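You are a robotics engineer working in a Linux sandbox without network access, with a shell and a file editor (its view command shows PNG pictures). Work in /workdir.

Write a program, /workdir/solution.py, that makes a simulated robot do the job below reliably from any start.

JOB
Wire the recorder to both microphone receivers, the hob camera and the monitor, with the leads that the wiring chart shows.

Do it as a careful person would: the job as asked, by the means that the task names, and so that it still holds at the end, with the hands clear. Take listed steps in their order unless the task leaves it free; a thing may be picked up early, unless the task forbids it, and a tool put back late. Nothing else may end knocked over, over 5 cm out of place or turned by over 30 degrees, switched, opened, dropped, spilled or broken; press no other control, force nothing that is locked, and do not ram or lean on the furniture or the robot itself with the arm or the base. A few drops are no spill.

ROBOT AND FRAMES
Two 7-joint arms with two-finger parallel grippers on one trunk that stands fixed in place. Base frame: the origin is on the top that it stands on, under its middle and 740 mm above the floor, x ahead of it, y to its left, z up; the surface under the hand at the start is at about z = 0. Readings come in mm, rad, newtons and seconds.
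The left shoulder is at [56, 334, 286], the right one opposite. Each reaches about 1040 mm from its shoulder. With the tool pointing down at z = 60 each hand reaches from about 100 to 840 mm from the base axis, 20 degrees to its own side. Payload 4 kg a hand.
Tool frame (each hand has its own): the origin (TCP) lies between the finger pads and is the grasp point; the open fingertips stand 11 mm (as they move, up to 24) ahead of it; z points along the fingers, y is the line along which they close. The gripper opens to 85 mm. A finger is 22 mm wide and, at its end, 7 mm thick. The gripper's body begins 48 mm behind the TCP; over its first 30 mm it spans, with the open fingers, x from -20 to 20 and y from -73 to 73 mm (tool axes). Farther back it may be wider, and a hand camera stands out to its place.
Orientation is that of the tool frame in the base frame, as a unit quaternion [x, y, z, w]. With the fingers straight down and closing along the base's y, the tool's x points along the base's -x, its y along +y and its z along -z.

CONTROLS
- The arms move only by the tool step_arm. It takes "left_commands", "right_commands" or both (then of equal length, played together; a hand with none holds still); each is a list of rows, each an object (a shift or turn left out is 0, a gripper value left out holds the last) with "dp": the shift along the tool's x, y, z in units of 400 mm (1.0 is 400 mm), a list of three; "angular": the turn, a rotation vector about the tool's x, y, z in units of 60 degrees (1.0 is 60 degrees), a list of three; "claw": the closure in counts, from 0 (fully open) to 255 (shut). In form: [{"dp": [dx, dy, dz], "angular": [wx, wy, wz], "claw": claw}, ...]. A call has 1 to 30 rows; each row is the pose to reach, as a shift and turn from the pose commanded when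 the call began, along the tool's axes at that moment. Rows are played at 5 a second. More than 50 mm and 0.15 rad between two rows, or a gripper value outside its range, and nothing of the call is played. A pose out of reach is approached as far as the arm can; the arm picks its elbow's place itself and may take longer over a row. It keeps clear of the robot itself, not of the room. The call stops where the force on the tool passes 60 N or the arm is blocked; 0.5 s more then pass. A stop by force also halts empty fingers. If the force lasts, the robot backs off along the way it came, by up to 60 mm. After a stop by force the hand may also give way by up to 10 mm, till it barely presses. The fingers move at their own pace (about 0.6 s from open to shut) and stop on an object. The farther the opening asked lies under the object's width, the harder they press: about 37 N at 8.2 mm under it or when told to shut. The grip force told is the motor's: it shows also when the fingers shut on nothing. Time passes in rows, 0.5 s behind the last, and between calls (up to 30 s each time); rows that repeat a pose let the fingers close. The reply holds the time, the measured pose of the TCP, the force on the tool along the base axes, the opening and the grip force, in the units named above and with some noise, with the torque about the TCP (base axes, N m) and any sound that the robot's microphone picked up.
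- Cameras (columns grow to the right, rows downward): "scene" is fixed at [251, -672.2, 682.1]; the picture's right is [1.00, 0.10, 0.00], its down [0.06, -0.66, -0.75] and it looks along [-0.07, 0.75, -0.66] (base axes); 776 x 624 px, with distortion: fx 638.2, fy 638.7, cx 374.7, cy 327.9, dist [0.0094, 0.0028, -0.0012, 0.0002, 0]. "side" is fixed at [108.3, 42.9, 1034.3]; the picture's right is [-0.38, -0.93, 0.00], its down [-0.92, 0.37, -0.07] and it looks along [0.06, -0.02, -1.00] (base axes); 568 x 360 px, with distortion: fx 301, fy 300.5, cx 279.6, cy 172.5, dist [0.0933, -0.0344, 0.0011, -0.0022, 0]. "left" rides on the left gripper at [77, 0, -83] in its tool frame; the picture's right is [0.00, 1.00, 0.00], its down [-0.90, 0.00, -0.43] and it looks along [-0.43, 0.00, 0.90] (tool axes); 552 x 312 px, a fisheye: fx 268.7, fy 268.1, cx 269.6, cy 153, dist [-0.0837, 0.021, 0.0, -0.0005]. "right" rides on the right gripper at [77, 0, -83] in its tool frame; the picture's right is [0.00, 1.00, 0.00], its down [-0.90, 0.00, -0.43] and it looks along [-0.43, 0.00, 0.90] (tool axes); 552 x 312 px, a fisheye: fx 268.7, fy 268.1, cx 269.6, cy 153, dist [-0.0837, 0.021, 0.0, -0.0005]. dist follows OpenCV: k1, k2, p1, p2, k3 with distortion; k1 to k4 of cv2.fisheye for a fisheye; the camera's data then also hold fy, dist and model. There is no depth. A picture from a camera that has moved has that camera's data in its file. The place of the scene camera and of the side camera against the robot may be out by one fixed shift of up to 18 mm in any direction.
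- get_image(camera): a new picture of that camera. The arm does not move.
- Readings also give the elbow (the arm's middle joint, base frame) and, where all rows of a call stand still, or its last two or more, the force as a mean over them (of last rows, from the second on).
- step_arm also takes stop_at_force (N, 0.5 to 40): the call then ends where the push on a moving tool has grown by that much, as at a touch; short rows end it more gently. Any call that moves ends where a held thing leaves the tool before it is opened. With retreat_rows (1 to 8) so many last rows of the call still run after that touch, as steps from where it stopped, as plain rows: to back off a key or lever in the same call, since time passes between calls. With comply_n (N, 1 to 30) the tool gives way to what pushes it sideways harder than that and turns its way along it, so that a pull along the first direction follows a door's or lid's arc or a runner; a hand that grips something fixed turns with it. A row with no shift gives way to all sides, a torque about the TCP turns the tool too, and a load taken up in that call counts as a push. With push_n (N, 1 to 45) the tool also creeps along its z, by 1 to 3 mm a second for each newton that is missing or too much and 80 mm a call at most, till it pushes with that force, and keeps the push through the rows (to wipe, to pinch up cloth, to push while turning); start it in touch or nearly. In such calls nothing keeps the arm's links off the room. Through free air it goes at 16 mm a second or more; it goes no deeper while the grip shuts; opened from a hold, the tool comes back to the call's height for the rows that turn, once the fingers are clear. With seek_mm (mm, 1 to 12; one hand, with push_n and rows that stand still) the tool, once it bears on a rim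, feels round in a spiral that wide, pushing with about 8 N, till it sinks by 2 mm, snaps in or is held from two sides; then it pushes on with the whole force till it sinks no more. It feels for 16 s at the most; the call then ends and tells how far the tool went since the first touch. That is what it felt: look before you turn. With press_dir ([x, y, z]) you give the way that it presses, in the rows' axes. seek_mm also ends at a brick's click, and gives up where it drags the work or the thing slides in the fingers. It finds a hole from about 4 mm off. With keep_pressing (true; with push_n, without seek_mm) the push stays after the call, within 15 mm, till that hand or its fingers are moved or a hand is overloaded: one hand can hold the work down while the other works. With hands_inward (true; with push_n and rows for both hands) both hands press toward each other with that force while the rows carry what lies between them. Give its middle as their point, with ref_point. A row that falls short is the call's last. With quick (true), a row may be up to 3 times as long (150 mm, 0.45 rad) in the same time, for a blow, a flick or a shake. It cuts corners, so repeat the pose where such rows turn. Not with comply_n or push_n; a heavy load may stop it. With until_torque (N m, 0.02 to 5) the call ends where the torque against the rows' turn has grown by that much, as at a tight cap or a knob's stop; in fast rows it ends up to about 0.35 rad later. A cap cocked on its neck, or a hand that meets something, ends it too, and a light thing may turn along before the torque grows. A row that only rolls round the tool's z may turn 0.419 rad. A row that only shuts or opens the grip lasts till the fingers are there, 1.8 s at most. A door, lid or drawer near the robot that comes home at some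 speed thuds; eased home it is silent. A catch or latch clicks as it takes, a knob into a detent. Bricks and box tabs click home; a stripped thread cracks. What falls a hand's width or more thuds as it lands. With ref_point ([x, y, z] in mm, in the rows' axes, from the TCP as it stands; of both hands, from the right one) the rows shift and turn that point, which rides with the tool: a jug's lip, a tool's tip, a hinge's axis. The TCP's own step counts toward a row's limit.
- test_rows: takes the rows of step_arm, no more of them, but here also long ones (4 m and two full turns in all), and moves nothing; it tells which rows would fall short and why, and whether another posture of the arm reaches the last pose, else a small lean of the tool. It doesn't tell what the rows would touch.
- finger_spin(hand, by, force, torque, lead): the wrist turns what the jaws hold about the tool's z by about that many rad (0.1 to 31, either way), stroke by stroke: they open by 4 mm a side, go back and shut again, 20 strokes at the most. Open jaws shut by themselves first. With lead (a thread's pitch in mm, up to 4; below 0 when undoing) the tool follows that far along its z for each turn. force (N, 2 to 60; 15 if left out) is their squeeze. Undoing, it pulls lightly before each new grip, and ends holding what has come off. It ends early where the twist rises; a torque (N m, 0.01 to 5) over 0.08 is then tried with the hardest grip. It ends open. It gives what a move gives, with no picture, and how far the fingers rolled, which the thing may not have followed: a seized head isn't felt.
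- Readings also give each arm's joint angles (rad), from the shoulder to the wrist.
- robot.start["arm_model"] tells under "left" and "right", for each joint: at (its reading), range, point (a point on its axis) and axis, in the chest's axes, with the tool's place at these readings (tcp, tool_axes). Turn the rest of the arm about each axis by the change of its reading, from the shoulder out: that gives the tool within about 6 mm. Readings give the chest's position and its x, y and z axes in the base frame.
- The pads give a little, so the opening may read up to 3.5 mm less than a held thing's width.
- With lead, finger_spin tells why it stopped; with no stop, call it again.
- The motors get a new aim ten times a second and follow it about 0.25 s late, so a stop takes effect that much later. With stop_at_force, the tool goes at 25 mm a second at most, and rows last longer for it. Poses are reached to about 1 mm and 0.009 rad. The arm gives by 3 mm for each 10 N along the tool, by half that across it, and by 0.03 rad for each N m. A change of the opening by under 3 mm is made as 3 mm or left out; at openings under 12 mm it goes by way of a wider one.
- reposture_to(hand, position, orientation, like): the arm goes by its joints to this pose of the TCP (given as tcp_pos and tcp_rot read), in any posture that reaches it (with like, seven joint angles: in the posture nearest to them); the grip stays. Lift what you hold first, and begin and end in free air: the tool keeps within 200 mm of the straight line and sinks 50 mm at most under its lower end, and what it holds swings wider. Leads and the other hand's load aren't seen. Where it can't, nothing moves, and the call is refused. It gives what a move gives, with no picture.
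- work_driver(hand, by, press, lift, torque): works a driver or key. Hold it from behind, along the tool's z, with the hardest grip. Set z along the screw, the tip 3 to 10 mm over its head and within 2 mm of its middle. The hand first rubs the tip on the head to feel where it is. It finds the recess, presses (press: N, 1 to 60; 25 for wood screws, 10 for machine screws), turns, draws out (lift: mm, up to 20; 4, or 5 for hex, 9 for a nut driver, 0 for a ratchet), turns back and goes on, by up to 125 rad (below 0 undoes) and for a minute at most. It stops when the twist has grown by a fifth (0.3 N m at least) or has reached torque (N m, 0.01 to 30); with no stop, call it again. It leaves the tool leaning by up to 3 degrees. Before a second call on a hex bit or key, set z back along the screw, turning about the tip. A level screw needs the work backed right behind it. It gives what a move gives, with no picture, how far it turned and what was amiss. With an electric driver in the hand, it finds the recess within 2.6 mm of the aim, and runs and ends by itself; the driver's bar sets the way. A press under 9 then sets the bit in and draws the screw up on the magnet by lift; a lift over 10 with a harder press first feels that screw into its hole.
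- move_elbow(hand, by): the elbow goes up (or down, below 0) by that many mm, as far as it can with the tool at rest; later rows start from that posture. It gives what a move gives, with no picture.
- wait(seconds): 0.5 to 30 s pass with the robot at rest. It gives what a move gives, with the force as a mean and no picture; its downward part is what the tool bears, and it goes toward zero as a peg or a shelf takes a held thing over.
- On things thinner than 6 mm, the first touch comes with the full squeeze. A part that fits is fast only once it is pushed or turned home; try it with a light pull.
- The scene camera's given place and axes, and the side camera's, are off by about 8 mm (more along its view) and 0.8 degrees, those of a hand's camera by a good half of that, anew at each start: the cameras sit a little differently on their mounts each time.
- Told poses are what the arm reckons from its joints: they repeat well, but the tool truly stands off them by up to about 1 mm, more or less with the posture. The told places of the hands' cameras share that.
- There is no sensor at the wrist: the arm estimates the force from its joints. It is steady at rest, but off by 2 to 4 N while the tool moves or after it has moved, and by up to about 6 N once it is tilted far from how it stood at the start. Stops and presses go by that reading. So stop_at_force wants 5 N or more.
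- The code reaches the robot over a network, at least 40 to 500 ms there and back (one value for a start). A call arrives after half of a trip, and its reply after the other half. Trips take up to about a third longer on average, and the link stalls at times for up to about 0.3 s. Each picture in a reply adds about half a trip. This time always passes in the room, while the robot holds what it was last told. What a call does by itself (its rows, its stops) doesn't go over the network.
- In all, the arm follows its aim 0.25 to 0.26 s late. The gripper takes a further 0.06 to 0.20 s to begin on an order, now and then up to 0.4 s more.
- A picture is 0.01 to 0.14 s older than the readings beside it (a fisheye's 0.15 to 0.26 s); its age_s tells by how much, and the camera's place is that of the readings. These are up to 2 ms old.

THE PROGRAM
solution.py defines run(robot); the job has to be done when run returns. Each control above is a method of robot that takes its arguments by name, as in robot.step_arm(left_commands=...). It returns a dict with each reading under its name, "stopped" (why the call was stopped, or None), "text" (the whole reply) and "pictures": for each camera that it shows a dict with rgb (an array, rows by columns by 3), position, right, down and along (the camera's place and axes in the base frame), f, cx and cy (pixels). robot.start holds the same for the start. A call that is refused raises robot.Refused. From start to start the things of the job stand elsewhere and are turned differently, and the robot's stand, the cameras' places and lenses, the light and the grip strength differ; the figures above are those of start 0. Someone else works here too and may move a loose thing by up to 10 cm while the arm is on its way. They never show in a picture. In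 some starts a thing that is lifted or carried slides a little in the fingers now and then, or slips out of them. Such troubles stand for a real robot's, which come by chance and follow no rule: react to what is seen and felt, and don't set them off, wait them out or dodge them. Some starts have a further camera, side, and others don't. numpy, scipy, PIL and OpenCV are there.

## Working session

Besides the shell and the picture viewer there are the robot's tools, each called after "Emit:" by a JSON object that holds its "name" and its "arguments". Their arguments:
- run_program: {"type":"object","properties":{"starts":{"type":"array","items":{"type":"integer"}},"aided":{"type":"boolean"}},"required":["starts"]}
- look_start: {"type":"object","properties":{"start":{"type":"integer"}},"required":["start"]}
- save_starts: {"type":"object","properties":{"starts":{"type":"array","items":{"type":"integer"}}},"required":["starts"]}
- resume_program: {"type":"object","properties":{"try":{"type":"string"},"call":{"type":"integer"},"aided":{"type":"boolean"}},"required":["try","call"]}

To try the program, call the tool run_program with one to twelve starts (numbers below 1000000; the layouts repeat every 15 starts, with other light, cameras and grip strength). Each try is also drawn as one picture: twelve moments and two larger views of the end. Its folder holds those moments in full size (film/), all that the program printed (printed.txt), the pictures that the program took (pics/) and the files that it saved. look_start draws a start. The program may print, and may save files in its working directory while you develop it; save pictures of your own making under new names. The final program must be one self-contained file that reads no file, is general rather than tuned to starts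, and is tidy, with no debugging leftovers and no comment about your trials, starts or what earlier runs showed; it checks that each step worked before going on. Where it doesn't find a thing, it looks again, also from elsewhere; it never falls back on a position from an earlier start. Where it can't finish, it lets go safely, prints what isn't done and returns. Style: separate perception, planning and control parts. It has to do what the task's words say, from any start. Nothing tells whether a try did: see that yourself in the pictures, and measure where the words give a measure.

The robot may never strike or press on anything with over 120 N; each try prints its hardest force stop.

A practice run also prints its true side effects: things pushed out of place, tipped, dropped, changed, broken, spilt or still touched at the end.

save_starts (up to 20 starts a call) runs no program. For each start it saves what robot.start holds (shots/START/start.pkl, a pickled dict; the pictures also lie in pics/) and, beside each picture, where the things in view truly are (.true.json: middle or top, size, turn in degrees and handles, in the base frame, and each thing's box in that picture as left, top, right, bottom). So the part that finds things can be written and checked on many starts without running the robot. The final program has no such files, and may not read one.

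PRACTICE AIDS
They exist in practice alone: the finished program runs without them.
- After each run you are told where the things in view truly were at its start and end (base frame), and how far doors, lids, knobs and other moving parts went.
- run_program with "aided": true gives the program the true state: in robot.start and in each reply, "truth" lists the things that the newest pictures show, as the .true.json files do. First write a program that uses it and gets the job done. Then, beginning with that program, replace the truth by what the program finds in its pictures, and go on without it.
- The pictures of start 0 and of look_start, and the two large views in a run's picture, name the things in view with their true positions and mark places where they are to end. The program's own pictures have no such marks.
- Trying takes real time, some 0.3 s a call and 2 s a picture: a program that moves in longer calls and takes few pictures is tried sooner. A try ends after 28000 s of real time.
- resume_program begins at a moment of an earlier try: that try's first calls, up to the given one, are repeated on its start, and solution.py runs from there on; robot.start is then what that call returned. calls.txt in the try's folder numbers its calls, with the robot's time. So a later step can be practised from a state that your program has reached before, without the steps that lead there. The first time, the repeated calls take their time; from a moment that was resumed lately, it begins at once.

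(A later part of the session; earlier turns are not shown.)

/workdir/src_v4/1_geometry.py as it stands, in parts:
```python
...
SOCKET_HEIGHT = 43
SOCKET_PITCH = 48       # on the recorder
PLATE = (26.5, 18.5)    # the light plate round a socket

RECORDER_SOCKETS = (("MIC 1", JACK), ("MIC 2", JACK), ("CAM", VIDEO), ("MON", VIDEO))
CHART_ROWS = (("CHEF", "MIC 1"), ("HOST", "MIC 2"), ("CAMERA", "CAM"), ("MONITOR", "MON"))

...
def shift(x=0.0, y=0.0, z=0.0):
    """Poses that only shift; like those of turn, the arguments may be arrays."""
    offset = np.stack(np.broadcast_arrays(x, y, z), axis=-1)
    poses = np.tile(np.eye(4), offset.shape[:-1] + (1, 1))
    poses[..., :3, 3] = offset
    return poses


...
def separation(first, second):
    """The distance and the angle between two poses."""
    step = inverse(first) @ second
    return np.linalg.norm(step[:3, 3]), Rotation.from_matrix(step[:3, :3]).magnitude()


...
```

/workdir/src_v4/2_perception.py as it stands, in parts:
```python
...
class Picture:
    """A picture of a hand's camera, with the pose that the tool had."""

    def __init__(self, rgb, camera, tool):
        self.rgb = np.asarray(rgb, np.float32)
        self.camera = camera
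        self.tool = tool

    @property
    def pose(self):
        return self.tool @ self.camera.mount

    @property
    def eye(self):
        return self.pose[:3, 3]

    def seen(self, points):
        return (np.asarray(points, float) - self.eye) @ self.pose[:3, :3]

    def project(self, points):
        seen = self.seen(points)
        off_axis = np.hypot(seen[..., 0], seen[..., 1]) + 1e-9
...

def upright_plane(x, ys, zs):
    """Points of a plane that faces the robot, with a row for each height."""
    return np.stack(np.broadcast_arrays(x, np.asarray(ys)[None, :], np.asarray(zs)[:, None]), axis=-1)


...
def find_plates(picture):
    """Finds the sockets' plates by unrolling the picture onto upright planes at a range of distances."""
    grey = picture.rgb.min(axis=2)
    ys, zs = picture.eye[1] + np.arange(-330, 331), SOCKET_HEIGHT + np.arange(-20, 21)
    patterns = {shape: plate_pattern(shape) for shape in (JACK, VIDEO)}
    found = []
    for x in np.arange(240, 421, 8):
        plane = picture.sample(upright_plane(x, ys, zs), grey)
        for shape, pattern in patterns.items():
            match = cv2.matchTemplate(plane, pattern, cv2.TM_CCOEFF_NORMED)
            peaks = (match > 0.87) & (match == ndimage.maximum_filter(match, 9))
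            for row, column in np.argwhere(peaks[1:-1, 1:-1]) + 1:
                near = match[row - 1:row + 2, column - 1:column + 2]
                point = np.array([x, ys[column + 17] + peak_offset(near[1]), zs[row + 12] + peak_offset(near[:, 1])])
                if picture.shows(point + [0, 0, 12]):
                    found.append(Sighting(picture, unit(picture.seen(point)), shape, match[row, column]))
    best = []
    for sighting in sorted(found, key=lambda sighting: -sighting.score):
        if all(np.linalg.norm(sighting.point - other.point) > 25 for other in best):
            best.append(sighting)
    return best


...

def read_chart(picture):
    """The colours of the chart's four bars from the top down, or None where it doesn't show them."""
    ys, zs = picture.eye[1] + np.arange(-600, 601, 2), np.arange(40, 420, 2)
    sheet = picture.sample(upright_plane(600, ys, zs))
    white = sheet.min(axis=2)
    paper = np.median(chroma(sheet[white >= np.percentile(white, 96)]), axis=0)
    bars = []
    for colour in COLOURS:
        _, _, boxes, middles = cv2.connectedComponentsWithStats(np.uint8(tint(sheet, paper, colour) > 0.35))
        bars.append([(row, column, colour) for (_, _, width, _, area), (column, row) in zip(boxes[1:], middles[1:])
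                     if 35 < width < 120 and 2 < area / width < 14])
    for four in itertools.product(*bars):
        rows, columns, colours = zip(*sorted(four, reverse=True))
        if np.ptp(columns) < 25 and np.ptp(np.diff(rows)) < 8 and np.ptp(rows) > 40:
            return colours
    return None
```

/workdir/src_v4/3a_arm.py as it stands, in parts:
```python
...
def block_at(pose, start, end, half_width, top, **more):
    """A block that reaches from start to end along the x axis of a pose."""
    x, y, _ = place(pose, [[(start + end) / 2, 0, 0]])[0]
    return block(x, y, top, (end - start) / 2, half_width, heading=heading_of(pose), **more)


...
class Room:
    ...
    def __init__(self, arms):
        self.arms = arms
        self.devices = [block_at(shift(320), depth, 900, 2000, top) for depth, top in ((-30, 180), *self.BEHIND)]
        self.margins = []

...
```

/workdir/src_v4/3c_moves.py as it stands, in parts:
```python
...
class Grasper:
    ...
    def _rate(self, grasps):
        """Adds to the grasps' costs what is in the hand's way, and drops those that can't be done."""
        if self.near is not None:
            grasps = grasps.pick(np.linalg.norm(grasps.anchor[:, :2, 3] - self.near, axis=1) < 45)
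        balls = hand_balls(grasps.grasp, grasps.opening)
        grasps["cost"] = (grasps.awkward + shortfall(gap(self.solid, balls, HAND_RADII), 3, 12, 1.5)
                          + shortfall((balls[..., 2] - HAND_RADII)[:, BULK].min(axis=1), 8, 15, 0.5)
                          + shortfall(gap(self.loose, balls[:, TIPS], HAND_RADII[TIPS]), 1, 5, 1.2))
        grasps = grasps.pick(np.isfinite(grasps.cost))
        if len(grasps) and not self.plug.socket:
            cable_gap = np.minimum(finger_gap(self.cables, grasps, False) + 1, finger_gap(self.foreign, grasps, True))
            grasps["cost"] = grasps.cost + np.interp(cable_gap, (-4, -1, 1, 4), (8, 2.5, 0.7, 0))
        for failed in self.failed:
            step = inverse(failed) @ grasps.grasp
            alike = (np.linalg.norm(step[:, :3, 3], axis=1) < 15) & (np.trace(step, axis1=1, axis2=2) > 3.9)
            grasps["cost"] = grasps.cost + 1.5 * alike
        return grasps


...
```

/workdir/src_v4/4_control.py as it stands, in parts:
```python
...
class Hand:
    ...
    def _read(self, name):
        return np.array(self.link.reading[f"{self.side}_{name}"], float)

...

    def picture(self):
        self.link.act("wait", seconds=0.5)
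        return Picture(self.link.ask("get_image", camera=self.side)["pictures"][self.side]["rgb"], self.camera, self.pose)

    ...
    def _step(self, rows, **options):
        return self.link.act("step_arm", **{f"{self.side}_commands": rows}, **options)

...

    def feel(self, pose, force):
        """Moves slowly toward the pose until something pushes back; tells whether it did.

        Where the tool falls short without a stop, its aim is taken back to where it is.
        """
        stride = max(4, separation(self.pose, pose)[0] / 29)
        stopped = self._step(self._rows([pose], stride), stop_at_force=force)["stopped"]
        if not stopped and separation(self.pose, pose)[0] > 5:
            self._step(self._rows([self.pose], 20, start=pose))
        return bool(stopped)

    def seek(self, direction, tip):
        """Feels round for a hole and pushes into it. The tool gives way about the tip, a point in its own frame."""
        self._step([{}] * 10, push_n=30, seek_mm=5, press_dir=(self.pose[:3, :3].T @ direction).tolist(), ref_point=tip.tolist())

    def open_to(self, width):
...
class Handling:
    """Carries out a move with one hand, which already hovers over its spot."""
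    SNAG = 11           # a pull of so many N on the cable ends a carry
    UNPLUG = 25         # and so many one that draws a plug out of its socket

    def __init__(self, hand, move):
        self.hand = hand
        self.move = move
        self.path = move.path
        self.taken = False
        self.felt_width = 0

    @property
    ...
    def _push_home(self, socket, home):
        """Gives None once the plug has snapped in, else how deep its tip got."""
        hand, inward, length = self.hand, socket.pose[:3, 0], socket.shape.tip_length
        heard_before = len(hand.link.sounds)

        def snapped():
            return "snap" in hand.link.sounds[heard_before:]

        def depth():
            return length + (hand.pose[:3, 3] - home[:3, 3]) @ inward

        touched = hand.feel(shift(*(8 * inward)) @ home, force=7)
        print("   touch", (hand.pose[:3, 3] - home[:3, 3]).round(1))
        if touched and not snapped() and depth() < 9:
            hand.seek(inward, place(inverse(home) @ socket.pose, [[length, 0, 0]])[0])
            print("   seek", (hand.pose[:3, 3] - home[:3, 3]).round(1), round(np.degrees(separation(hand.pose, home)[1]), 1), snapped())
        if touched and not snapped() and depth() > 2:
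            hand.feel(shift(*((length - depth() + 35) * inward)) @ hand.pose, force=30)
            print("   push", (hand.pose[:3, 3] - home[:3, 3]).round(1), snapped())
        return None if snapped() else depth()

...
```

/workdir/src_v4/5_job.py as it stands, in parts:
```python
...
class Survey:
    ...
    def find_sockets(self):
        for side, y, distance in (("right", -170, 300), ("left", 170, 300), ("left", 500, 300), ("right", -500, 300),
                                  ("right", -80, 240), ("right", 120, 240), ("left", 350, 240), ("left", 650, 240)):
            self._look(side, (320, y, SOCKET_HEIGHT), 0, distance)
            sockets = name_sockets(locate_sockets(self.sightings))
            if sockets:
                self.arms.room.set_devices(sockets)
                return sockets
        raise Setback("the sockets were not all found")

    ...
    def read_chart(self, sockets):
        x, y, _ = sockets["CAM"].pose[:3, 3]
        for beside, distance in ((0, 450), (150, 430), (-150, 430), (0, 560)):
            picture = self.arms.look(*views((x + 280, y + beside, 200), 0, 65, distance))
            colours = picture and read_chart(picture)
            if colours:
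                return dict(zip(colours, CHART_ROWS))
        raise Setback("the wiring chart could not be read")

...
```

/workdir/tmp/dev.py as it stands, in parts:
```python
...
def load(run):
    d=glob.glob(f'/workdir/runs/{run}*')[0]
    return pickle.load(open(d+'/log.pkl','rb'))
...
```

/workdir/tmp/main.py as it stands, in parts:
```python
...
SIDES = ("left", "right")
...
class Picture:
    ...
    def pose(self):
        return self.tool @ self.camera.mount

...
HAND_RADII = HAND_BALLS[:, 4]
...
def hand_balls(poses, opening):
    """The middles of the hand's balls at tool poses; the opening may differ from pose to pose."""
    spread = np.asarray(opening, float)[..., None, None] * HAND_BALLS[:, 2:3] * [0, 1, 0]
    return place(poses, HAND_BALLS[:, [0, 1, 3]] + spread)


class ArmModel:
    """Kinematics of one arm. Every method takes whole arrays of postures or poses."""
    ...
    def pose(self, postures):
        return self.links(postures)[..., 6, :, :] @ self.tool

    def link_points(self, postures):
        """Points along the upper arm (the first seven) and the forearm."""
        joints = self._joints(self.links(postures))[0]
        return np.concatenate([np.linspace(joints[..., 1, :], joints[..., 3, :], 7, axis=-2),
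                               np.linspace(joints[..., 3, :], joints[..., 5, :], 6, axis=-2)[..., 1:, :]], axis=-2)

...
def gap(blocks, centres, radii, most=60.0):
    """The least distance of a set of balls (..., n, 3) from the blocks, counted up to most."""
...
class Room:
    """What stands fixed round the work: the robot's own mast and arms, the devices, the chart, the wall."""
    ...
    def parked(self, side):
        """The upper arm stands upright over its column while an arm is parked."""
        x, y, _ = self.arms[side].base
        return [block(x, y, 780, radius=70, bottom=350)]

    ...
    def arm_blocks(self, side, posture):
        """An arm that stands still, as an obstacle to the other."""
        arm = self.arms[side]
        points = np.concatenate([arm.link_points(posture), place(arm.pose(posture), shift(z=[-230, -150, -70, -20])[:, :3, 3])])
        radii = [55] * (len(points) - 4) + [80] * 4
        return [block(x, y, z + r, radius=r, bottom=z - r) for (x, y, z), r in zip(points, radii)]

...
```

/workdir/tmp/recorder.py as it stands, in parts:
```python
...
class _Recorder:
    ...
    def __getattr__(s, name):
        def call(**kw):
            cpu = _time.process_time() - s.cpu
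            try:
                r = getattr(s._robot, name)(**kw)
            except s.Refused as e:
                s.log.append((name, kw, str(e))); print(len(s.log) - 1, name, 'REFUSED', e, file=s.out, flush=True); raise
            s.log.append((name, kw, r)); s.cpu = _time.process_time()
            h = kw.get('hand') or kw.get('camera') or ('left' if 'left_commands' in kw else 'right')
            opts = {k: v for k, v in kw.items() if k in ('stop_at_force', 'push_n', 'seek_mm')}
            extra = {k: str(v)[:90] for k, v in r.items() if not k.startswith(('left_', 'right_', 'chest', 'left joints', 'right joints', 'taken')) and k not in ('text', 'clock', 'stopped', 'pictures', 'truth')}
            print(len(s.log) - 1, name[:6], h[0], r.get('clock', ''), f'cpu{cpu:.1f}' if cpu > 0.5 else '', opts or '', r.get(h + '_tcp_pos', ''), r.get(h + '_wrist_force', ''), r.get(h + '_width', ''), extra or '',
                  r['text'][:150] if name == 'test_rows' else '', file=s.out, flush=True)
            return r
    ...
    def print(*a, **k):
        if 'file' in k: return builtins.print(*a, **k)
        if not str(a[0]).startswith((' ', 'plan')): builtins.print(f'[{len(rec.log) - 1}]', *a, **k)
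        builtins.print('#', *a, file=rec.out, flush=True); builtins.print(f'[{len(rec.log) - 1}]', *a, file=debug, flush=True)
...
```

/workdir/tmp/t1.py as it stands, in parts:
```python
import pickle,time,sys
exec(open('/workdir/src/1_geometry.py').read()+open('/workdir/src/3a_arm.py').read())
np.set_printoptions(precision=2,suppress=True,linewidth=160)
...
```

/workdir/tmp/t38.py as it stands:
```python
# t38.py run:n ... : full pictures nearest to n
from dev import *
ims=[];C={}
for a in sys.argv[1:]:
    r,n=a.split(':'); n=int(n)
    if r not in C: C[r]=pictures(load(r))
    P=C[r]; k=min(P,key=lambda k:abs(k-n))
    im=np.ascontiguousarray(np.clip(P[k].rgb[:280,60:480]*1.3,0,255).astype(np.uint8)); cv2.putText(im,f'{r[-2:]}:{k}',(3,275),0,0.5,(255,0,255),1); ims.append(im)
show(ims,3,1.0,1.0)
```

View /workdir/runs/026_start68/film.png

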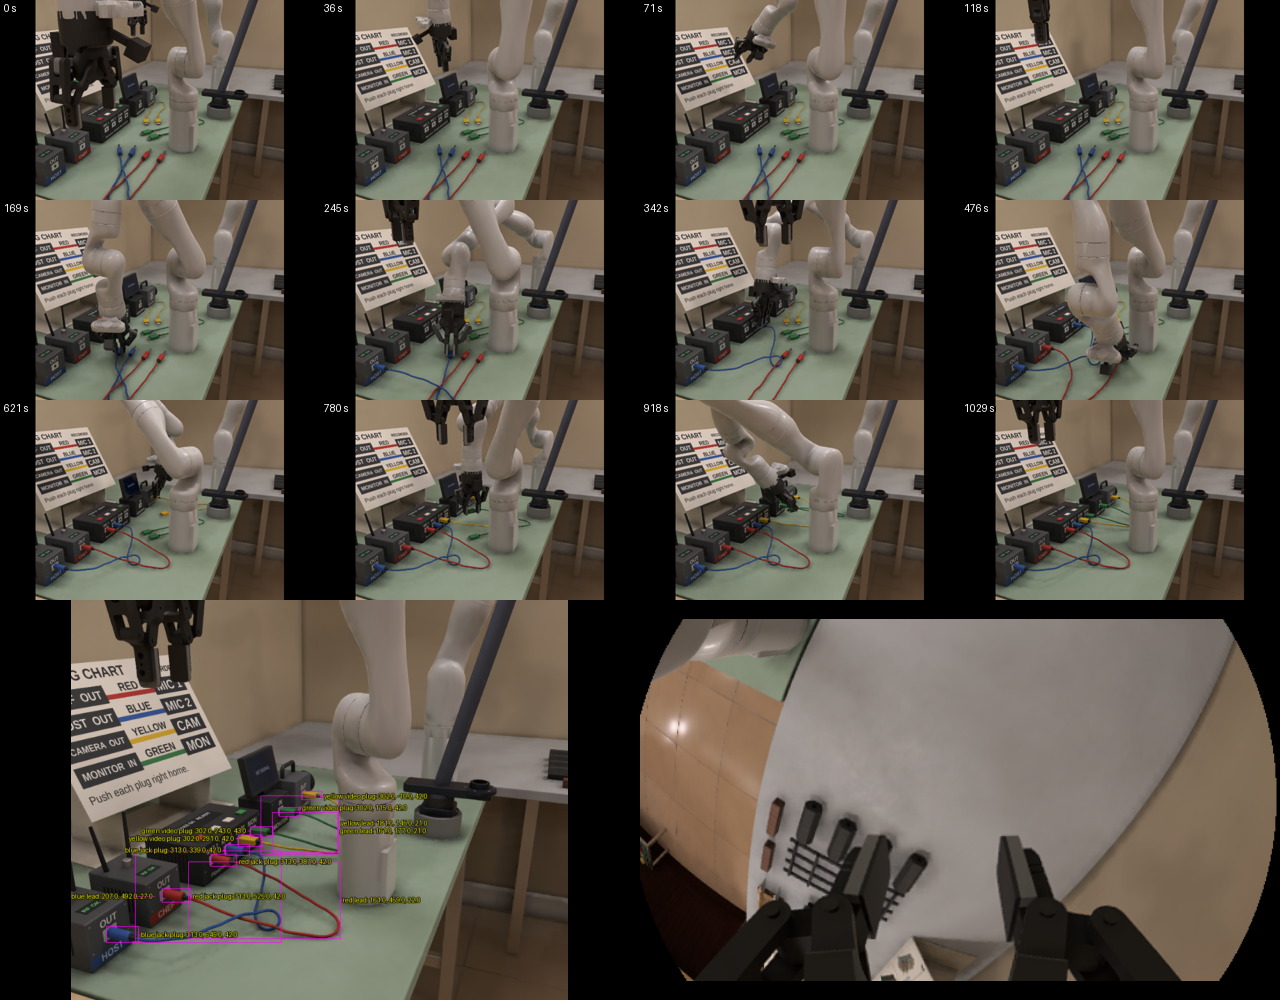

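```bash
cd /workdir/tmp && sed -i "s/if k not in ('text', 'clock', 'stopped', 'pictures', 'truth')/XX/; s/and k not in ('text', 'clock', 'stopped', 'pictures', 'truth')/and k not in ('text', 'clock', 'stopped', 'pictures', 'truth', 'stops so far')/" recorder.py && grep -E "^(29[2-7]) |^#" ../runs/026_start81/trace.txt | grep -A9 "^292" | cut -c1-200; python - <<'E'
from dev import *
L=load('026_start81')
for i in (295,296):
    t=L[i][2]['text']; print(i,len(L[i][1]['left_commands']),t[t.find('chest axes')+60:][:700].replace('\n',' | '))
E
grep -E "^(22[5-9]|23[0-9]|24[0-2]) " ../runs/026_start62/trace.txt | cut -c1-190
# how often and how the final push is used
grep -h "   push" ../runs/02[456]_*/debug.txt | sed -E 's/^\[[0-9]+\] +push//' | tr '\n' ';' | cut -c1-2500
```

```text
292 step_a l 643.2  {'stop_at_force': 11} [249.6, 530.2, 61.0] [0.2, -0.9, 0.7] 14.8  
293 wait r 644.6   [60.0, -659.3, 399.9] [-0.6, -1.9, 2.7] 45.5  
294 get_im l        
#    in hand -1.5
295 step_a l 648.3  {'stop_at_force': 7} [285.0, 529.9, 60.8] [2.1, -0.3, 0.6] 14.8 {'stopped in row 11 (left hand)': 'the force on the tool changed by as much as was asked; the commanded pose now lie
#    touch [-7.9  0.  -1.1]
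296 step_a l 650.8  {'stop_at_force': 30} [298.7, 529.9, 60.6] [0.4, -0.7, 1.0] 14.8 {'heard': 'snap', 'stops so far': '1, the hardest at 60 N', 'stopped in row 9 (left hand)': 'the force on the tool 
#    push [ 5.8  0.  -1.3] True
297 step_a l 652.4   [298.7, 529.9, 60.5] [1.1, -0.8, 0.7] 26.8 {'stops so far': '1, the hardest at 60 N'} 
#    inspect CHEF 1.0
295 13 0]] | stopped in row 11 (left hand): the force on the tool changed by as much as was asked; the commanded pose now lies on the row's line, as far along as the tool got
296 11 0.0, 1.0]] | heard: snap | stops so far: 1, the hardest at 60 N | stopped in row 9 (left hand): the force on the tool passed its limit at 60 N (the readings are from after the stop); the commanded pose is now the measured one
225 step_a l 444.8   [244.0, -49.2, 25.2] [-0.2, -0.3, 1.1] 20.8  
226 step_a l 459.9  {'stop_at_force': 11} [274.3, -309.9, 61.7] [0.2, -0.1, 1.7] 21.2  
227 wait r 461.1   [300.0, -660.1, 399.6] [1.8, 1.0, 0.4] 45.2  
228 get_im l        
229 step_a l 463.6  {'stop_at_force': 7} [290.0, -310.0, 60.9] [-1.1, -0.8, 1.6] 21.2 {'stopped in row 7 (left hand)': 'the force on the tool changed by as much as was asked; the commanded p
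230 step_a l 481.1  {'push_n': 30, 'seek_mm': 5} [292.3, -308.8, 62.2] [-6.7, -14.7, 5.3] 21.2 {'the left tool went since the first touch': '[0.6, 1.2, 1.3]'} 
231 step_a l 484.3  {'stop_at_force': 30} [297.0, -309.3, 60.4] [-1.4, 0.0, 2.2] 20.8 {'stops so far': '1', 'stopped in row 10 (left hand)': 'the arm was blocked; the commanded pose is now t
232 step_a l 486.3   [272.1, -309.3, 59.2] [-0.4, 0.3, 1.5] 20.8 {'stops so far': '1'} 
233 step_a l 488.8  {'stop_at_force': 7} [293.8, -310.1, 55.5] [-1.9, -0.7, 2.0] 20.8 {'stops so far': '1', 'stopped in row 8 (left hand)': 'the force on the tool changed by as much as was a
234 step_a l 506.1  {'push_n': 30, 'seek_mm': 5} [294.0, -309.6, 55.7] [-9.0, 0.4, 0.8] 20.8 {'the left tool went since the first touch': '[0.0, 0.5, 0.0]', 'stops so far': '1'} 
235 step_a l 508.7  {'stop_at_force': 30} [305.9, -310.0, 51.3] [-30.7, 7.8, 0.5] 20.8 {'stops so far': '1'} 
236 step_a l 509.9   [305.9, -310.0, 51.2] [-10.9, 1.2, 1.3] 20.8 {'stops so far': '1'} 
237 step_a l 512.3   [278.1, -309.7, 55.7] [0.2, -0.2, 2.6] 20.8 {'stops so far': '1'} 
238 step_a l 513.8   [269.8, -309.6, 55.2] [0.1, 0.1, 2.9] 20.8 {'stops so far': '1'} 
239 step_a l 516.1  {'stop_at_force': 7} [300.7, -309.4, 55.2] [-1.4, -0.7, 2.5] 20.8 {'stops so far': '1'} 
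240 step_a l 518.2   [273.0, -310.2, 54.2] [-0.6, -0.5, 3.1] 20.8 {'left hand out of reach, approached as far as the arm can': 'row 7 (row 7: the arm would meet the other arm; short by 4.0 m
241 step_a l 519.2   [273.2, -310.0, 53.9] [-0.6, -0.6, 3.3] 20.8 {'left hand out of reach, approached as far as the arm can': 'row 1 (row 1: the arm would meet the other arm; short by 5.0 m
242 step_a l 531.4  {'stop_at_force': 11} [188.8, -137.4, 86.5] [0.3, -0.6, 1.0] 21.2 {'stops so far': '1'} 
 [ 2.4 -0.1 -1.5] True; [ 5.4 -0.2 -1.2] True; [ 1.2  0.3 -1.3] True; [ 1.   0.4 -1.8] True; [ 0.6  0.3 -1. ] True; [11.5 -0.1 -2.6] True; [10.9  0.1 -1.9] True; [10.6  0.3 -2. ] True; [ 8.1  0.4 -1.5] True; [ 7.1  0.2 -1.7] True; [ 2.1  0.2 -1.4] True; [ 9.2  1.4 -1.9] True; [ 1.8  0.8 -1.1] True; [ 3.1 -0.3 -1.4] True; [-7.4 -1.6 -1.6] False; [-5.  -0.8 -1.3] False; [-13.1  -0.1  -1.8] False; [ 2.6 -0.6 -0.9] True; [ 1.1 -0.3 -1.2] True; [ 2.9  0.1 -1.4] True; [-0.5  0.1 -1.5] True; [ 2.6  0.3 -1.9] True; [ 3.3  0.2 -0.9] True; [ 5.  -0.7 -2.3] True; [ 1.9  0.3 -1.3] True; [ 3.7 -0.2 -2. ] True; [ 4.  -0.1 -1.6] True; [ 2.1 -0.2 -1.6] True; [ 2.8 -1.2 -0.9] True; [ 3.2 -0.4 -1. ] True; [ 3.2 -0.3 -1.2] True; [ 2.8 -0.4 -1.5] True; [ 2.4 -0.4 -1.2] True; [ 4.5 -0.2 -1.5] True; [ 4.2  0.4 -1.2] True; [ 1.5 -0.4 -1.6] True; [ 0.9 -0.4 -1.3] True; [ 3.5  0.9 -1.2] True; [ 3.8  0.5 -1.1] True; [ 9.8 -0.1 -1.9] True; [ 9.8  0.1 -1.9] True; [ 8.3  0.6 -1.8] True; [ 7.1  0.2 -1.7] True; [10.3  0.1 -1.7] True; [ 8.9 -0.3 -2. ] True; [ 8.2 -0.5 -1.7] True; [10.8 -0.4 -2.5] True; [ 9.9  0.4 -1.6] True; [ 4.9 -0.5 -1.7] True; [ 4.8  0.2 -1.7] True; [ 3.8  1.1 -0.7] True; [ 4.3  0.7 -1.7] True; [ 6.1 -0.2 -1.8] True; [ 5.  -0.5 -1.6] True; [ 6.3 -0.4 -1.6] True; [ 9.8  0.1 -2.1] True; [ 7.  -0.4 -2.6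] True; [ 8.2  0.3 -2.3] True; [ 3.5  0.  -1.5] True; [ 2.8  0.1 -1.2] True; [ 3.   0.5 -1.3] True; [ 2.7  0.1 -1.7] True; [ 1.6  0.4 -0.9] True; [ 2.7  2.2 -1.5] True; [ 2.8  1.5 -0.9] True; [ 2.9 -0.5 -0.9] True; [ 3.1  0.1 -1.1] True; [-19.5   0.6   2.7] False; [-17.8  -0.3  -0.4] False; [-3.8 -0.2 -6.7] False; [-0.6 -4.3  3.2] False; [ 5.4 -1.1 -2.4] True; [11.3 -0.3 -2.1] True; [ 8.7 -0.5 -2.2] True; [ 8.4 -0.7 -1.5] True; [ 2.   0.3 -1. ] True; [ 1.7  0.1 -1.3] True; [ 2.   0.4 -1.5] True; [ 1.  -0.3  0.7] True; [ 3.4 -0.4 -1.8] True; [ 8.7 -0.  -2.1] True; [ 9.9  0.3 -2.1] True; [ 0.6  0.5 -1.8] False; [11.3 -0.2 -7.6] False; [ 2.3 -0.7 -1. ] True; [ 4.9  0.2 -1.1] True; [ 3.3  0.5 -0.6] True; [ 4.7 -0.3 -1.3] True; [ 1.7 -0.5 -0.9] True; [ 4.1 -0.9 -1.4] True; [ 1.9 -0.1 -1.5] True; [ 4.8 -0.6 -1.3] True; [ 2.8 -0.3 -0.9] True; [ 5.6  0.8 -1.5] True; [10.4  0.2 -1.6] True; [ 9.1  0.6 -1.4] True; [ 7.7  0.2 -1.9] True; [-0.4 -0.2 -1.3] True; [ 9.6  1.  -2.1] True; [ 8.9  1.7 -1.9] True; [10.3  1.  -1.3] True; [ 8.2  0.7 -2.1] True; [ 7.6  1.  -1.5] True; [ 4.1 -0.2 -0.5] True; [ 2.6 -0.2 -1. ] True; [ 4.4  0.1 -0.7] True; [ 5.4  0.4 -1.8] True; [ 5.8  0.  -1.3] Tru
```

```bash
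cd /workdir/tmp && python t38.py 026_start62:221 026_start62:228 026_start62:259 026_start62:290 026_start62:380 026_start62:409
```

```text
(no output)
```

View /workdir/tmp/v.png

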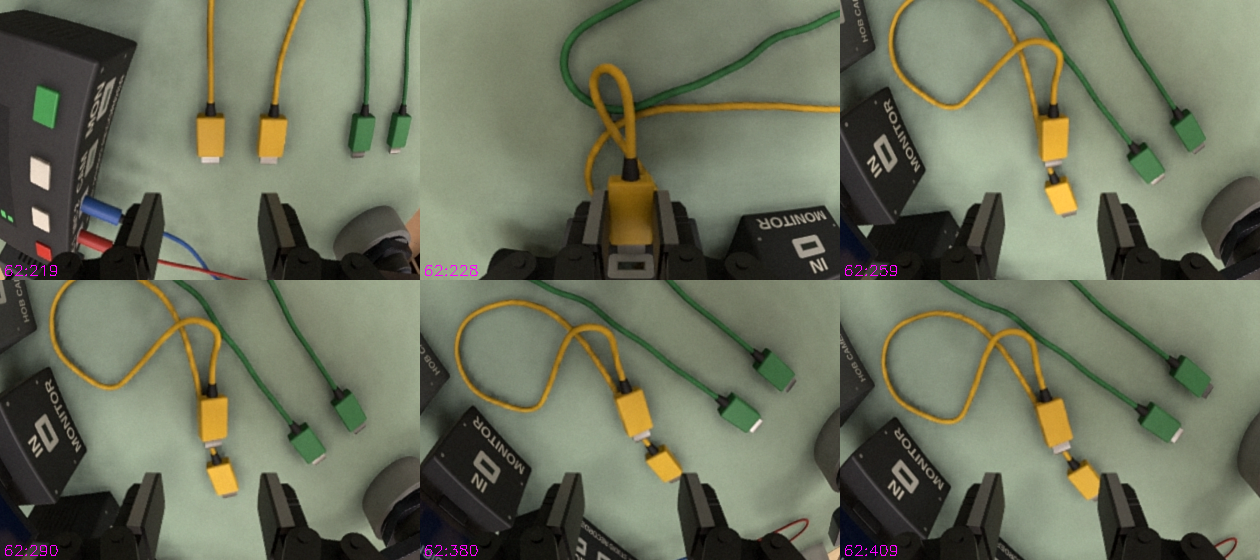

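```bash
cd /workdir/tmp && grep -c "would meet" ../runs/02[3-6]_*/trace.txt | grep -v ":0" ; grep -h -o "row [0-9]*: the arm would [a-z ]*\|row [0-9]*: [a-z' ]*;" ../runs/02[3-6]_*/trace.txt | sed 's/row [0-9]*: //' | sort | uniq -c; python - <<'E'
from dev import *
L=load('026_start62'); s=L[0][2]; arms={k:ArmModel(s,k) for k in SIDES}; R=Room(arms)
print({k:np.round(v['position']) for k,v in s['pictures'].items() if k not in SIDES})
for i in (226,229,233,235,239,240,241):
    r=L[i][2]; q={k:np.array(r[k+'_joint angles']) for k in SIDES}
    B=R.arm_blocks('right',q['right']); pts=arms['left'].link_points(q['left'])
    print(i,'links',gap(B,pts,50,most=200).round(),'hand',gap(B,hand_balls(arms['left'].pose(q['left']),21),HAND_RADII,most=200).round(),'parked',gap(R.parked('right'),pts,50,most=200).round(),r['left_elbow'],r['right_elbow'],r['right_tcp_pos'])
print(L[240][2]['text'][-400:])
for run in sorted(glob.glob('/workdir/runs/026_*')):
    L=pickle.load(open(run+'/log.pkl','rb')); s=L[0][2]
    P={k:sorted({tuple(int(round(v/20)*20) for v in r[k+'_tcp_pos'][:2]) for n,kw,r in L if n=='wait' and abs(r[k+'_tcp_pos'][2]-400)<3 and abs(r[k+'_tcp_pos'][1])>560}) for k in SIDES}
    print(run[-2:],np.round(s['pictures']['scene']['position']),P)
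E
```

```text
../runs/026_start62/trace.txt:2
      2 the arm would meet the other arm;
{'scene': array([-172.,  348.,  881.]), 'side': array([  67., -759.,  510.])}
226 links 74 hand 66 parked 68 [227.0, -11.1, 466.0] [112.0, -409.0, 696.1] [300.0, -660.0, 399.6]
229 links 91 hand 83 parked 86 [234.9, -11.1, 459.9] [112.0, -409.0, 696.1] [300.0, -660.1, 399.6]
233 links 66 hand 69 parked 60 [216.9, -16.1, 467.1] [112.0, -409.0, 696.1] [300.0, -660.1, 399.6]
235 links 90 hand 92 parked 84 [230.0, -12.0, 462.0] [112.0, -409.0, 696.1] [300.0, -660.1, 399.6]
239 links 41 hand 44 parked 32 [195.9, -20.1, 475.0] [112.0, -409.0, 696.1] [299.9, -660.1, 399.6]
240 links 5 hand 7 parked -8 [169.9, -24.9, 482.1] [112.0, -409.0, 696.1] [299.9, -660.1, 399.6]
241 links 5 hand 7 parked -8 [170.0, -26.2, 482.1] [112.0, -409.0, 696.1] [299.9, -660.1, 399.6]
]
right_wrist_force: [0.9, 0.8, 0.4]
right_torque: [-0.15, 0.29, 0.06]
right_width: 45.2
right_gripper_force: 0.0
right_joint angles: [-0.929, 0.225, 0.024, 1.302, -0.007, 1.614, 2.002]
right_elbow: [112.0, -409.0, 696.1]
left joints allow a turn about the tool's z of: [1.745, -5.236]
chest position: [-0.1, 0.0, 285.7]
chest axes: [[1.0, 0.0, 0.0], [0.0, 1.0, 0.0], [0.0, 0.0, 1.0]]
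stops so far: 1
60 [ 302. -574.  791.] {'left': [(60, 660), (180, 660)], 'right': [(60, -660)]}
61 [340. 681. 701.] {'left': [(60, 660)], 'right': [(60, -660), (180, -660)]}
62 [-172.  348.  881.] {'left': [(60, 660), (180, 660)], 'right': [(300, -660)]}
65 [-556. 1204.  580.] {'left': [(180, 660)], 'right': [(60, -660)]}
68 [-173. 1144.  452.] {'left': [(60, 660), (180, 660)], 'right': [(60, -660), (180, -660)]}
72 [-240. -456.  742.] {'left': [(60, 660), (180, 660)], 'right': [(60, -660), (180, -660)]}
73 [-382.  545.  512.] {'left': [(60, 660), (180, 660)], 'right': [(60, -660), (180, -660)]}
74 [  70. -802.  325.] {'left': [(60, 660), (180, 660)], 'right': [(180, -660)]}
78 [-230. -329.  880.] {'left': [(60, 660), (180, 660)], 'right': [(60, -660), (180, -660)]}
79 [ 146. -711.  649.] {'left': [(60, 660), (180, 660)], 'right': [(-40, -660)]}
81 [118.  -8. 990.] {'left': [(60, 660), (180, 660)], 'right': [(60, -660), (180, -660)]}
86 [ -92. -428.  510.] {'left': [(60, 660), (180, 660)], 'right': [(60, -660), (180, -660)]}
```

```bash
cd /workdir/tmp && python - <<'E'
import glob,re,collections
R=collections.defaultdict(list)
for d in sorted(glob.glob('/workdir/runs/02[2-6]_*/debug.txt')):
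    L=open(d).read().split('\n'); kind=None
    for i,l in enumerate(L):
        m=re.search(r'  -> \S+ \w (\w+) ',l)
        if m: kind='jack' if m[1] in('red','blue') else 'video'
        m=re.search(r'in hand (\S+)',l)
        if m and m[1]!='None':
            n=0; ok=False
            for x in L[i+1:]:
                if 'touch' in x: n+=1
                elif 'seek' in x or 'push' in x: ok=x.endswith('True')
                else: break
            if 'inspect' in x and 'setback' not in x: ok=True
            R[kind].append((float(m[1]),n,ok))
for k,v in R.items():
    print(k,len(v),'first try',sum(n==1 and ok for a,n,ok in v))
    print('  first-try ahead',sorted(collections.Counter(a for a,n,ok in v if n==1 and ok).items()))
    print('  others',sorted((a,n,ok) for a,n,ok in v if not(n==1 and ok)))
E
grep -E "^(4[5-9]|5[0-3]) |^#" ../runs/026_start79/trace.txt | head -14 | cut -c1-150
```

```text
jack 177 first try 174
  first-try ahead [(-4.0, 1), (-3.5, 1), (-3.0, 2), (-2.5, 5), (-2.0, 6), (-1.5, 17), (-1.0, 22), (-0.6293317105281631, 1), (-0.5, 23), (-0.30048691278221895, 1), (-0.24844245924924735, 1), (-0.04694345587125781, 1), (0.0, 24), (0.08353300544831654, 1), (0.25387691317661165, 1), (0.2815099282435085, 1), (0.3507201404488569, 1), (0.4334008264871727, 1), (0.4780287059204511, 1), (0.5, 21), (0.5229801992508101, 1), (0.5377971222139877, 1), (0.764605779938222, 1), (0.8412115419381507, 1), (0.8602504402854834, 1), (0.8692200725897123, 1), (1.0, 9), (1.0398220607900157, 1), (1.2276916464695091, 1), (1.3224890720659346, 1), (1.4141374831260691, 1), (1.5, 7), (1.5427100979520105, 1), (1.543452602500622, 1), (2.0, 2), (2.022720938116265, 1), (2.5, 4), (2.6180856175054714, 1), (2.6754758236762086, 1), (3.0, 2), (3.0156379519406755, 1), (4.0, 1), (6.71896978100267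, 1)]
  others [(0.0, 3, False), (1.0, 3, False), (2.5, 3, True)]
video 180 first try 171
  first-try ahead [(-6.0, 1), (-4.0, 1), (-3.5, 2), (-2.5, 2), (-2.0, 5), (-1.5, 8), (-1.184744391690458, 1), (-1.0, 14), (-0.7274874766987978, 1), (-0.5, 20), (-0.4817481115053397, 1), (-0.4056712738599799, 1), (-0.09686691817915971, 1), (0.0, 20), (0.30723147349516466, 1), (0.37854334886230845, 1), (0.38082599161054986, 1), (0.39323085095537635, 1), (0.4465565080272995, 1), (0.5, 22), (0.7991548674395403, 1), (0.8956139348228476, 1), (0.9726623822325564, 1), (1.0, 17), (1.1291395425721475, 1), (1.1480763128417948, 1), (1.2080090053666481, 1), (1.2237072899707186, 1), (1.5, 11), (1.566901888826635, 1), (1.673826010093478, 1), (1.7001260090453343, 1), (2.0, 7), (2.0723492359622924, 1), (2.2501833878905586, 1), (2.419696105596529, 1), (2.5, 6), (2.571025744617998, 1), (2.9872842823515953, 1), (3.0, 1), (3.0114863389928814, 1), (3.4915174472859007, 1), (3.5, 2), (4.5, 1), (5.0, 2), (7.0, 1), (7.5, 1)]
  others [(-6.5, 3, False), (-6.5, 3, False), (-2.5, 3, False), (-1.828627202240682, 3, False), (0.0, 3, False), (1.5, 1, False), (3.5, 2, True), (4.109531125835588, 3, False), (6.5, 1, False)]
45 wait r 76.6   [266.9, -118.0, 165.4] [0.9, -0.8, -0.5] 45.1  
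46 get_im r        
47 repost r 78.2   [271.2, -143.6, 153.0] [-0.3, 0.8, -1.8] 45.1  
48 wait r 79.3   [271.2, -143.5, 153.1] [-0.4, 0.9, -1.7] 45.1  
49 get_im r        
# No look with the right hand: no free way for the right arm.
50 repost r 89.6 cpu7.9  [234.0, -54.3, 204.7] [0.3, -0.8, -1.8] 45.1  
51 repost r 92.0   [159.6, 56.3, 302.6] [0.5, -0.5, 0.1] 45.1  
52 wait r 93.1   [159.8, 56.1, 302.4] [0.4, -0.9, 0.0] 45.1  
53 get_im r        
# plan 5.1 l yellow body plug[265.  17.] h125 spot[268.  13.] hand140 tilt0 open41 -> CAMERA h0
#   -> 3.5 l yellow body plug[262.  18.] h124 spot[265.  15.] hand139 tilt0 open41 -> CAMERA h0
#    height -0.6
#    width 21.3
```

```bash
cd /workdir && grep -l Traceback runs/0[12]*/printed.txt; python - <<'E'
def sub(f,a,b,n=1):
    s=open(f).read(); assert s.count(a)==n,(f,a,s.count(a)); open(f,'w').write(s.replace(a,b))
f='src/4_control.py'
sub(f,'''    def picture(self):
''','''    @property
    def force(self):
        return self._read("wrist_force")

    def picture(self):
''')
sub(f,'''    def feel(self, pose, force):
''','''    def feel(self, pose, force, stride=4):
''')
sub(f,'''        stride = max(4, separation(self.pose, pose)[0] / 29)
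''','''        stride = max(stride, separation(self.pose, pose)[0] / 29)
''')
sub(f,'''    def seek(self, direction, tip):
''','''    def seek(self, direction, tip, force):
''')
sub(f,'''        self._step([{}] * 10, push_n=30, seek_mm=5, press_dir=(self.pose[:3, :3].T @ direction).tolist(), ref_point=tip.tolist())
''','''        self._step([{}] * 10, push_n=force, seek_mm=5, press_dir=(self.pose[:3, :3].T @ direction).tolist(),
                   ref_point=tip.tolist())
''')
sub(f,'''[[length, 0, 0]])[0])
''','''[[length, 0, 0]])[0], self.PUSH)
''')
sub(f,'''            hand.feel(shift(*((length - depth() + 35) * inward)) @ hand.pose, force=30)
            print("   push", (hand.pose[:3, 3] - home[:3, 3]).round(1), snapped())
''','''            for beyond in (3, 8, 14):       # the arm gives, and the plug may slide back in the fingers
                goal = shift(*((length - depth() + beyond) * inward)) @ hand.pose
                more_force = float(np.clip(self.PUSH + hand.force @ inward, 6, self.PUSH))
                stopped = hand.feel(goal, more_force, stride=2)
                print("   push", beyond, stopped, hand.force, (hand.pose[:3, 3] - home[:3, 3]).round(1), snapped())
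                if stopped or snapped():
                    break
''')
sub(f,'''    UNPLUG = 25         # and so many one that draws a plug out of its socket
''','''    UNPLUG = 25         # the same while a plug is drawn out of its socket
    PUSH = 30           # on a plug that is to go home
''')
f='src/3c_moves.py'
sub(f,'''            alike = (np.linalg.norm(step[:, :3, 3], axis=1) < 15) & (np.trace(step, axis1=1, axis2=2) > 3.9)
            grasps["cost"] = grasps.cost + 1.5 * alike
''','''            same_place, same_turn = np.linalg.norm(step[:, :3, 3], axis=1) < 15, np.trace(step, axis1=1, axis2=2) > 3.9
            grasps["cost"] = grasps.cost + same_place * (1 + 1.2 * same_turn)
''')
# name the search distances
sub('src/1_geometry.py','''PLATE = (26.5, 18.5)    # the light plate round a socket
''','''PLATE = (26.5, 18.5)    # the light plate round a socket
SEARCH_RANGE = (240, 400)   # how far before the robot the row of devices is looked for
CHART_BEHIND = 280      # about how far behind the sockets the chart stands
''')
sub('src/2_perception.py','''    for x in np.arange(240, 421, 8):''','''    for x in np.arange(SEARCH_RANGE[0], SEARCH_RANGE[1] + 21, 8):''')
sub('src/2_perception.py','''def read_chart(picture):
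    """The colours of the chart's four bars from the top down, or None where it doesn't show them."""''','''def read_chart(picture, x):
    """The colours of the chart's four bars from the top down, or None where the picture doesn't show them near x."""''')
sub('src/2_perception.py','upright_plane(600, ys, zs)','upright_plane(x, ys, zs)')
sub('src/3a_arm.py','''        self.devices = [block_at(shift(320), depth, 900, 2000, top) for depth, top in ((-30, 180), *self.BEHIND)]
''','''        self.devices = [block_at(shift(np.mean(SEARCH_RANGE)), depth, 900, 2000, top)
                        for depth, top in ((-30, 180), *self.BEHIND)]
''')
f='src/5_job.py'
sub(f,'(320, y, SOCKET_HEIGHT)','(np.mean(SEARCH_RANGE), y, SOCKET_HEIGHT)')
sub(f,'''        x, y, _ = sockets["CAM"].pose[:3, 3]
''','''        x, y, _ = sockets["CAM"].pose[:3, 3] + [CHART_BEHIND, 0, 0]
''')
sub(f,'(x + 280, y + beside, 200)','(x, y + beside, 200)')
sub(f,'read_chart(picture)','read_chart(picture, x)')
E
./build.sh tmp/describe.py tmp/recorder.py && rm -rf src_v5 && cp -r src src_v5; cat runs/026_start74/debug.txt | grep -e "->" -e "lead" | sed -E 's/ spot\[[^]]*\]//; s/ +/ /g; s/\. / /g; s/\.\]/]/g' | grep -v plan | cut -c1-130
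```

```text
runs/016_start0/printed.txt
2345 solution.py
[67] -> 10.3 l blue body plug[250 -14] h-110 hand70 tilt-5 open28 -> MIC 2 h-180
[114] -> 11.4 r red body plug[276 109] h-90 hand-75 tilt15 open35 -> CHEF h0
[117] -> 9.3 r red body plug[229 109] h-91 hand-91 tilt10 open28 -> MIC 1 h0
[144] -> 6.3 r red cable plug[290 96] h-50 hand-47 tilt0 open20 -> [195 195] h-47
[153] The red lead: the fingers hold 7.2 mm instead of 4.6 mm.
[164] -> 6.4 r red cable plug[290 99] h-48 hand-47 tilt0 open20 -> [184 207] h-47
[186] -> 0.7 r red body plug[275 197] h-3 hand-3 tilt10 open28 -> CHEF h0
[217] -> 17.0 r blue cable plug[291 -32] h-66 hand-83 tilt0 open42 -> [139 66] h-83
[245] -> 8.7 l yellow ENDS plug[ 291 -132] h81 hand-17 tilt6 open55 -> [ 164 -143] h-17
[269] -> 0.9 l yellow body plug[ 180 -139] h107 hand107 tilt5 open34 -> CAMERA h0
[364] -> 1.2 l yellow body plug[ 228 -227] h50 hand50 tilt0 open34 -> CAM h0
[391] -> 1.2 l green body plug[150 -36] h69 hand69 tilt10 open34 -> MONITOR h0
[423] -> 7.9 l green cable plug[105 -20] h68 hand76 tilt0 open20 -> [ 177 -178] h76
[445] -> 9.0 l green cable plug[176 -54] h83 hand50 tilt-10 open20 -> [ 50 -187] h50
[468] -> 1.0 l green body plug[143 -43] h69 hand69 tilt20 open34 -> MON h0
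[512] -> 14.6 l blue body plug[198 -49] h-103 hand77 tilt10 open23 -> [162 -5] h57
[515] -> 11.0 l blue cable plug[197 -54] h-105 hand87 tilt0 open20 -> [159 9] h87
[544] -> 3.1 r blue body plug[163 -47] h-120 hand-120 tilt5 open28 -> HOST h0
[616] All four leads are plugged in at both ends.
```

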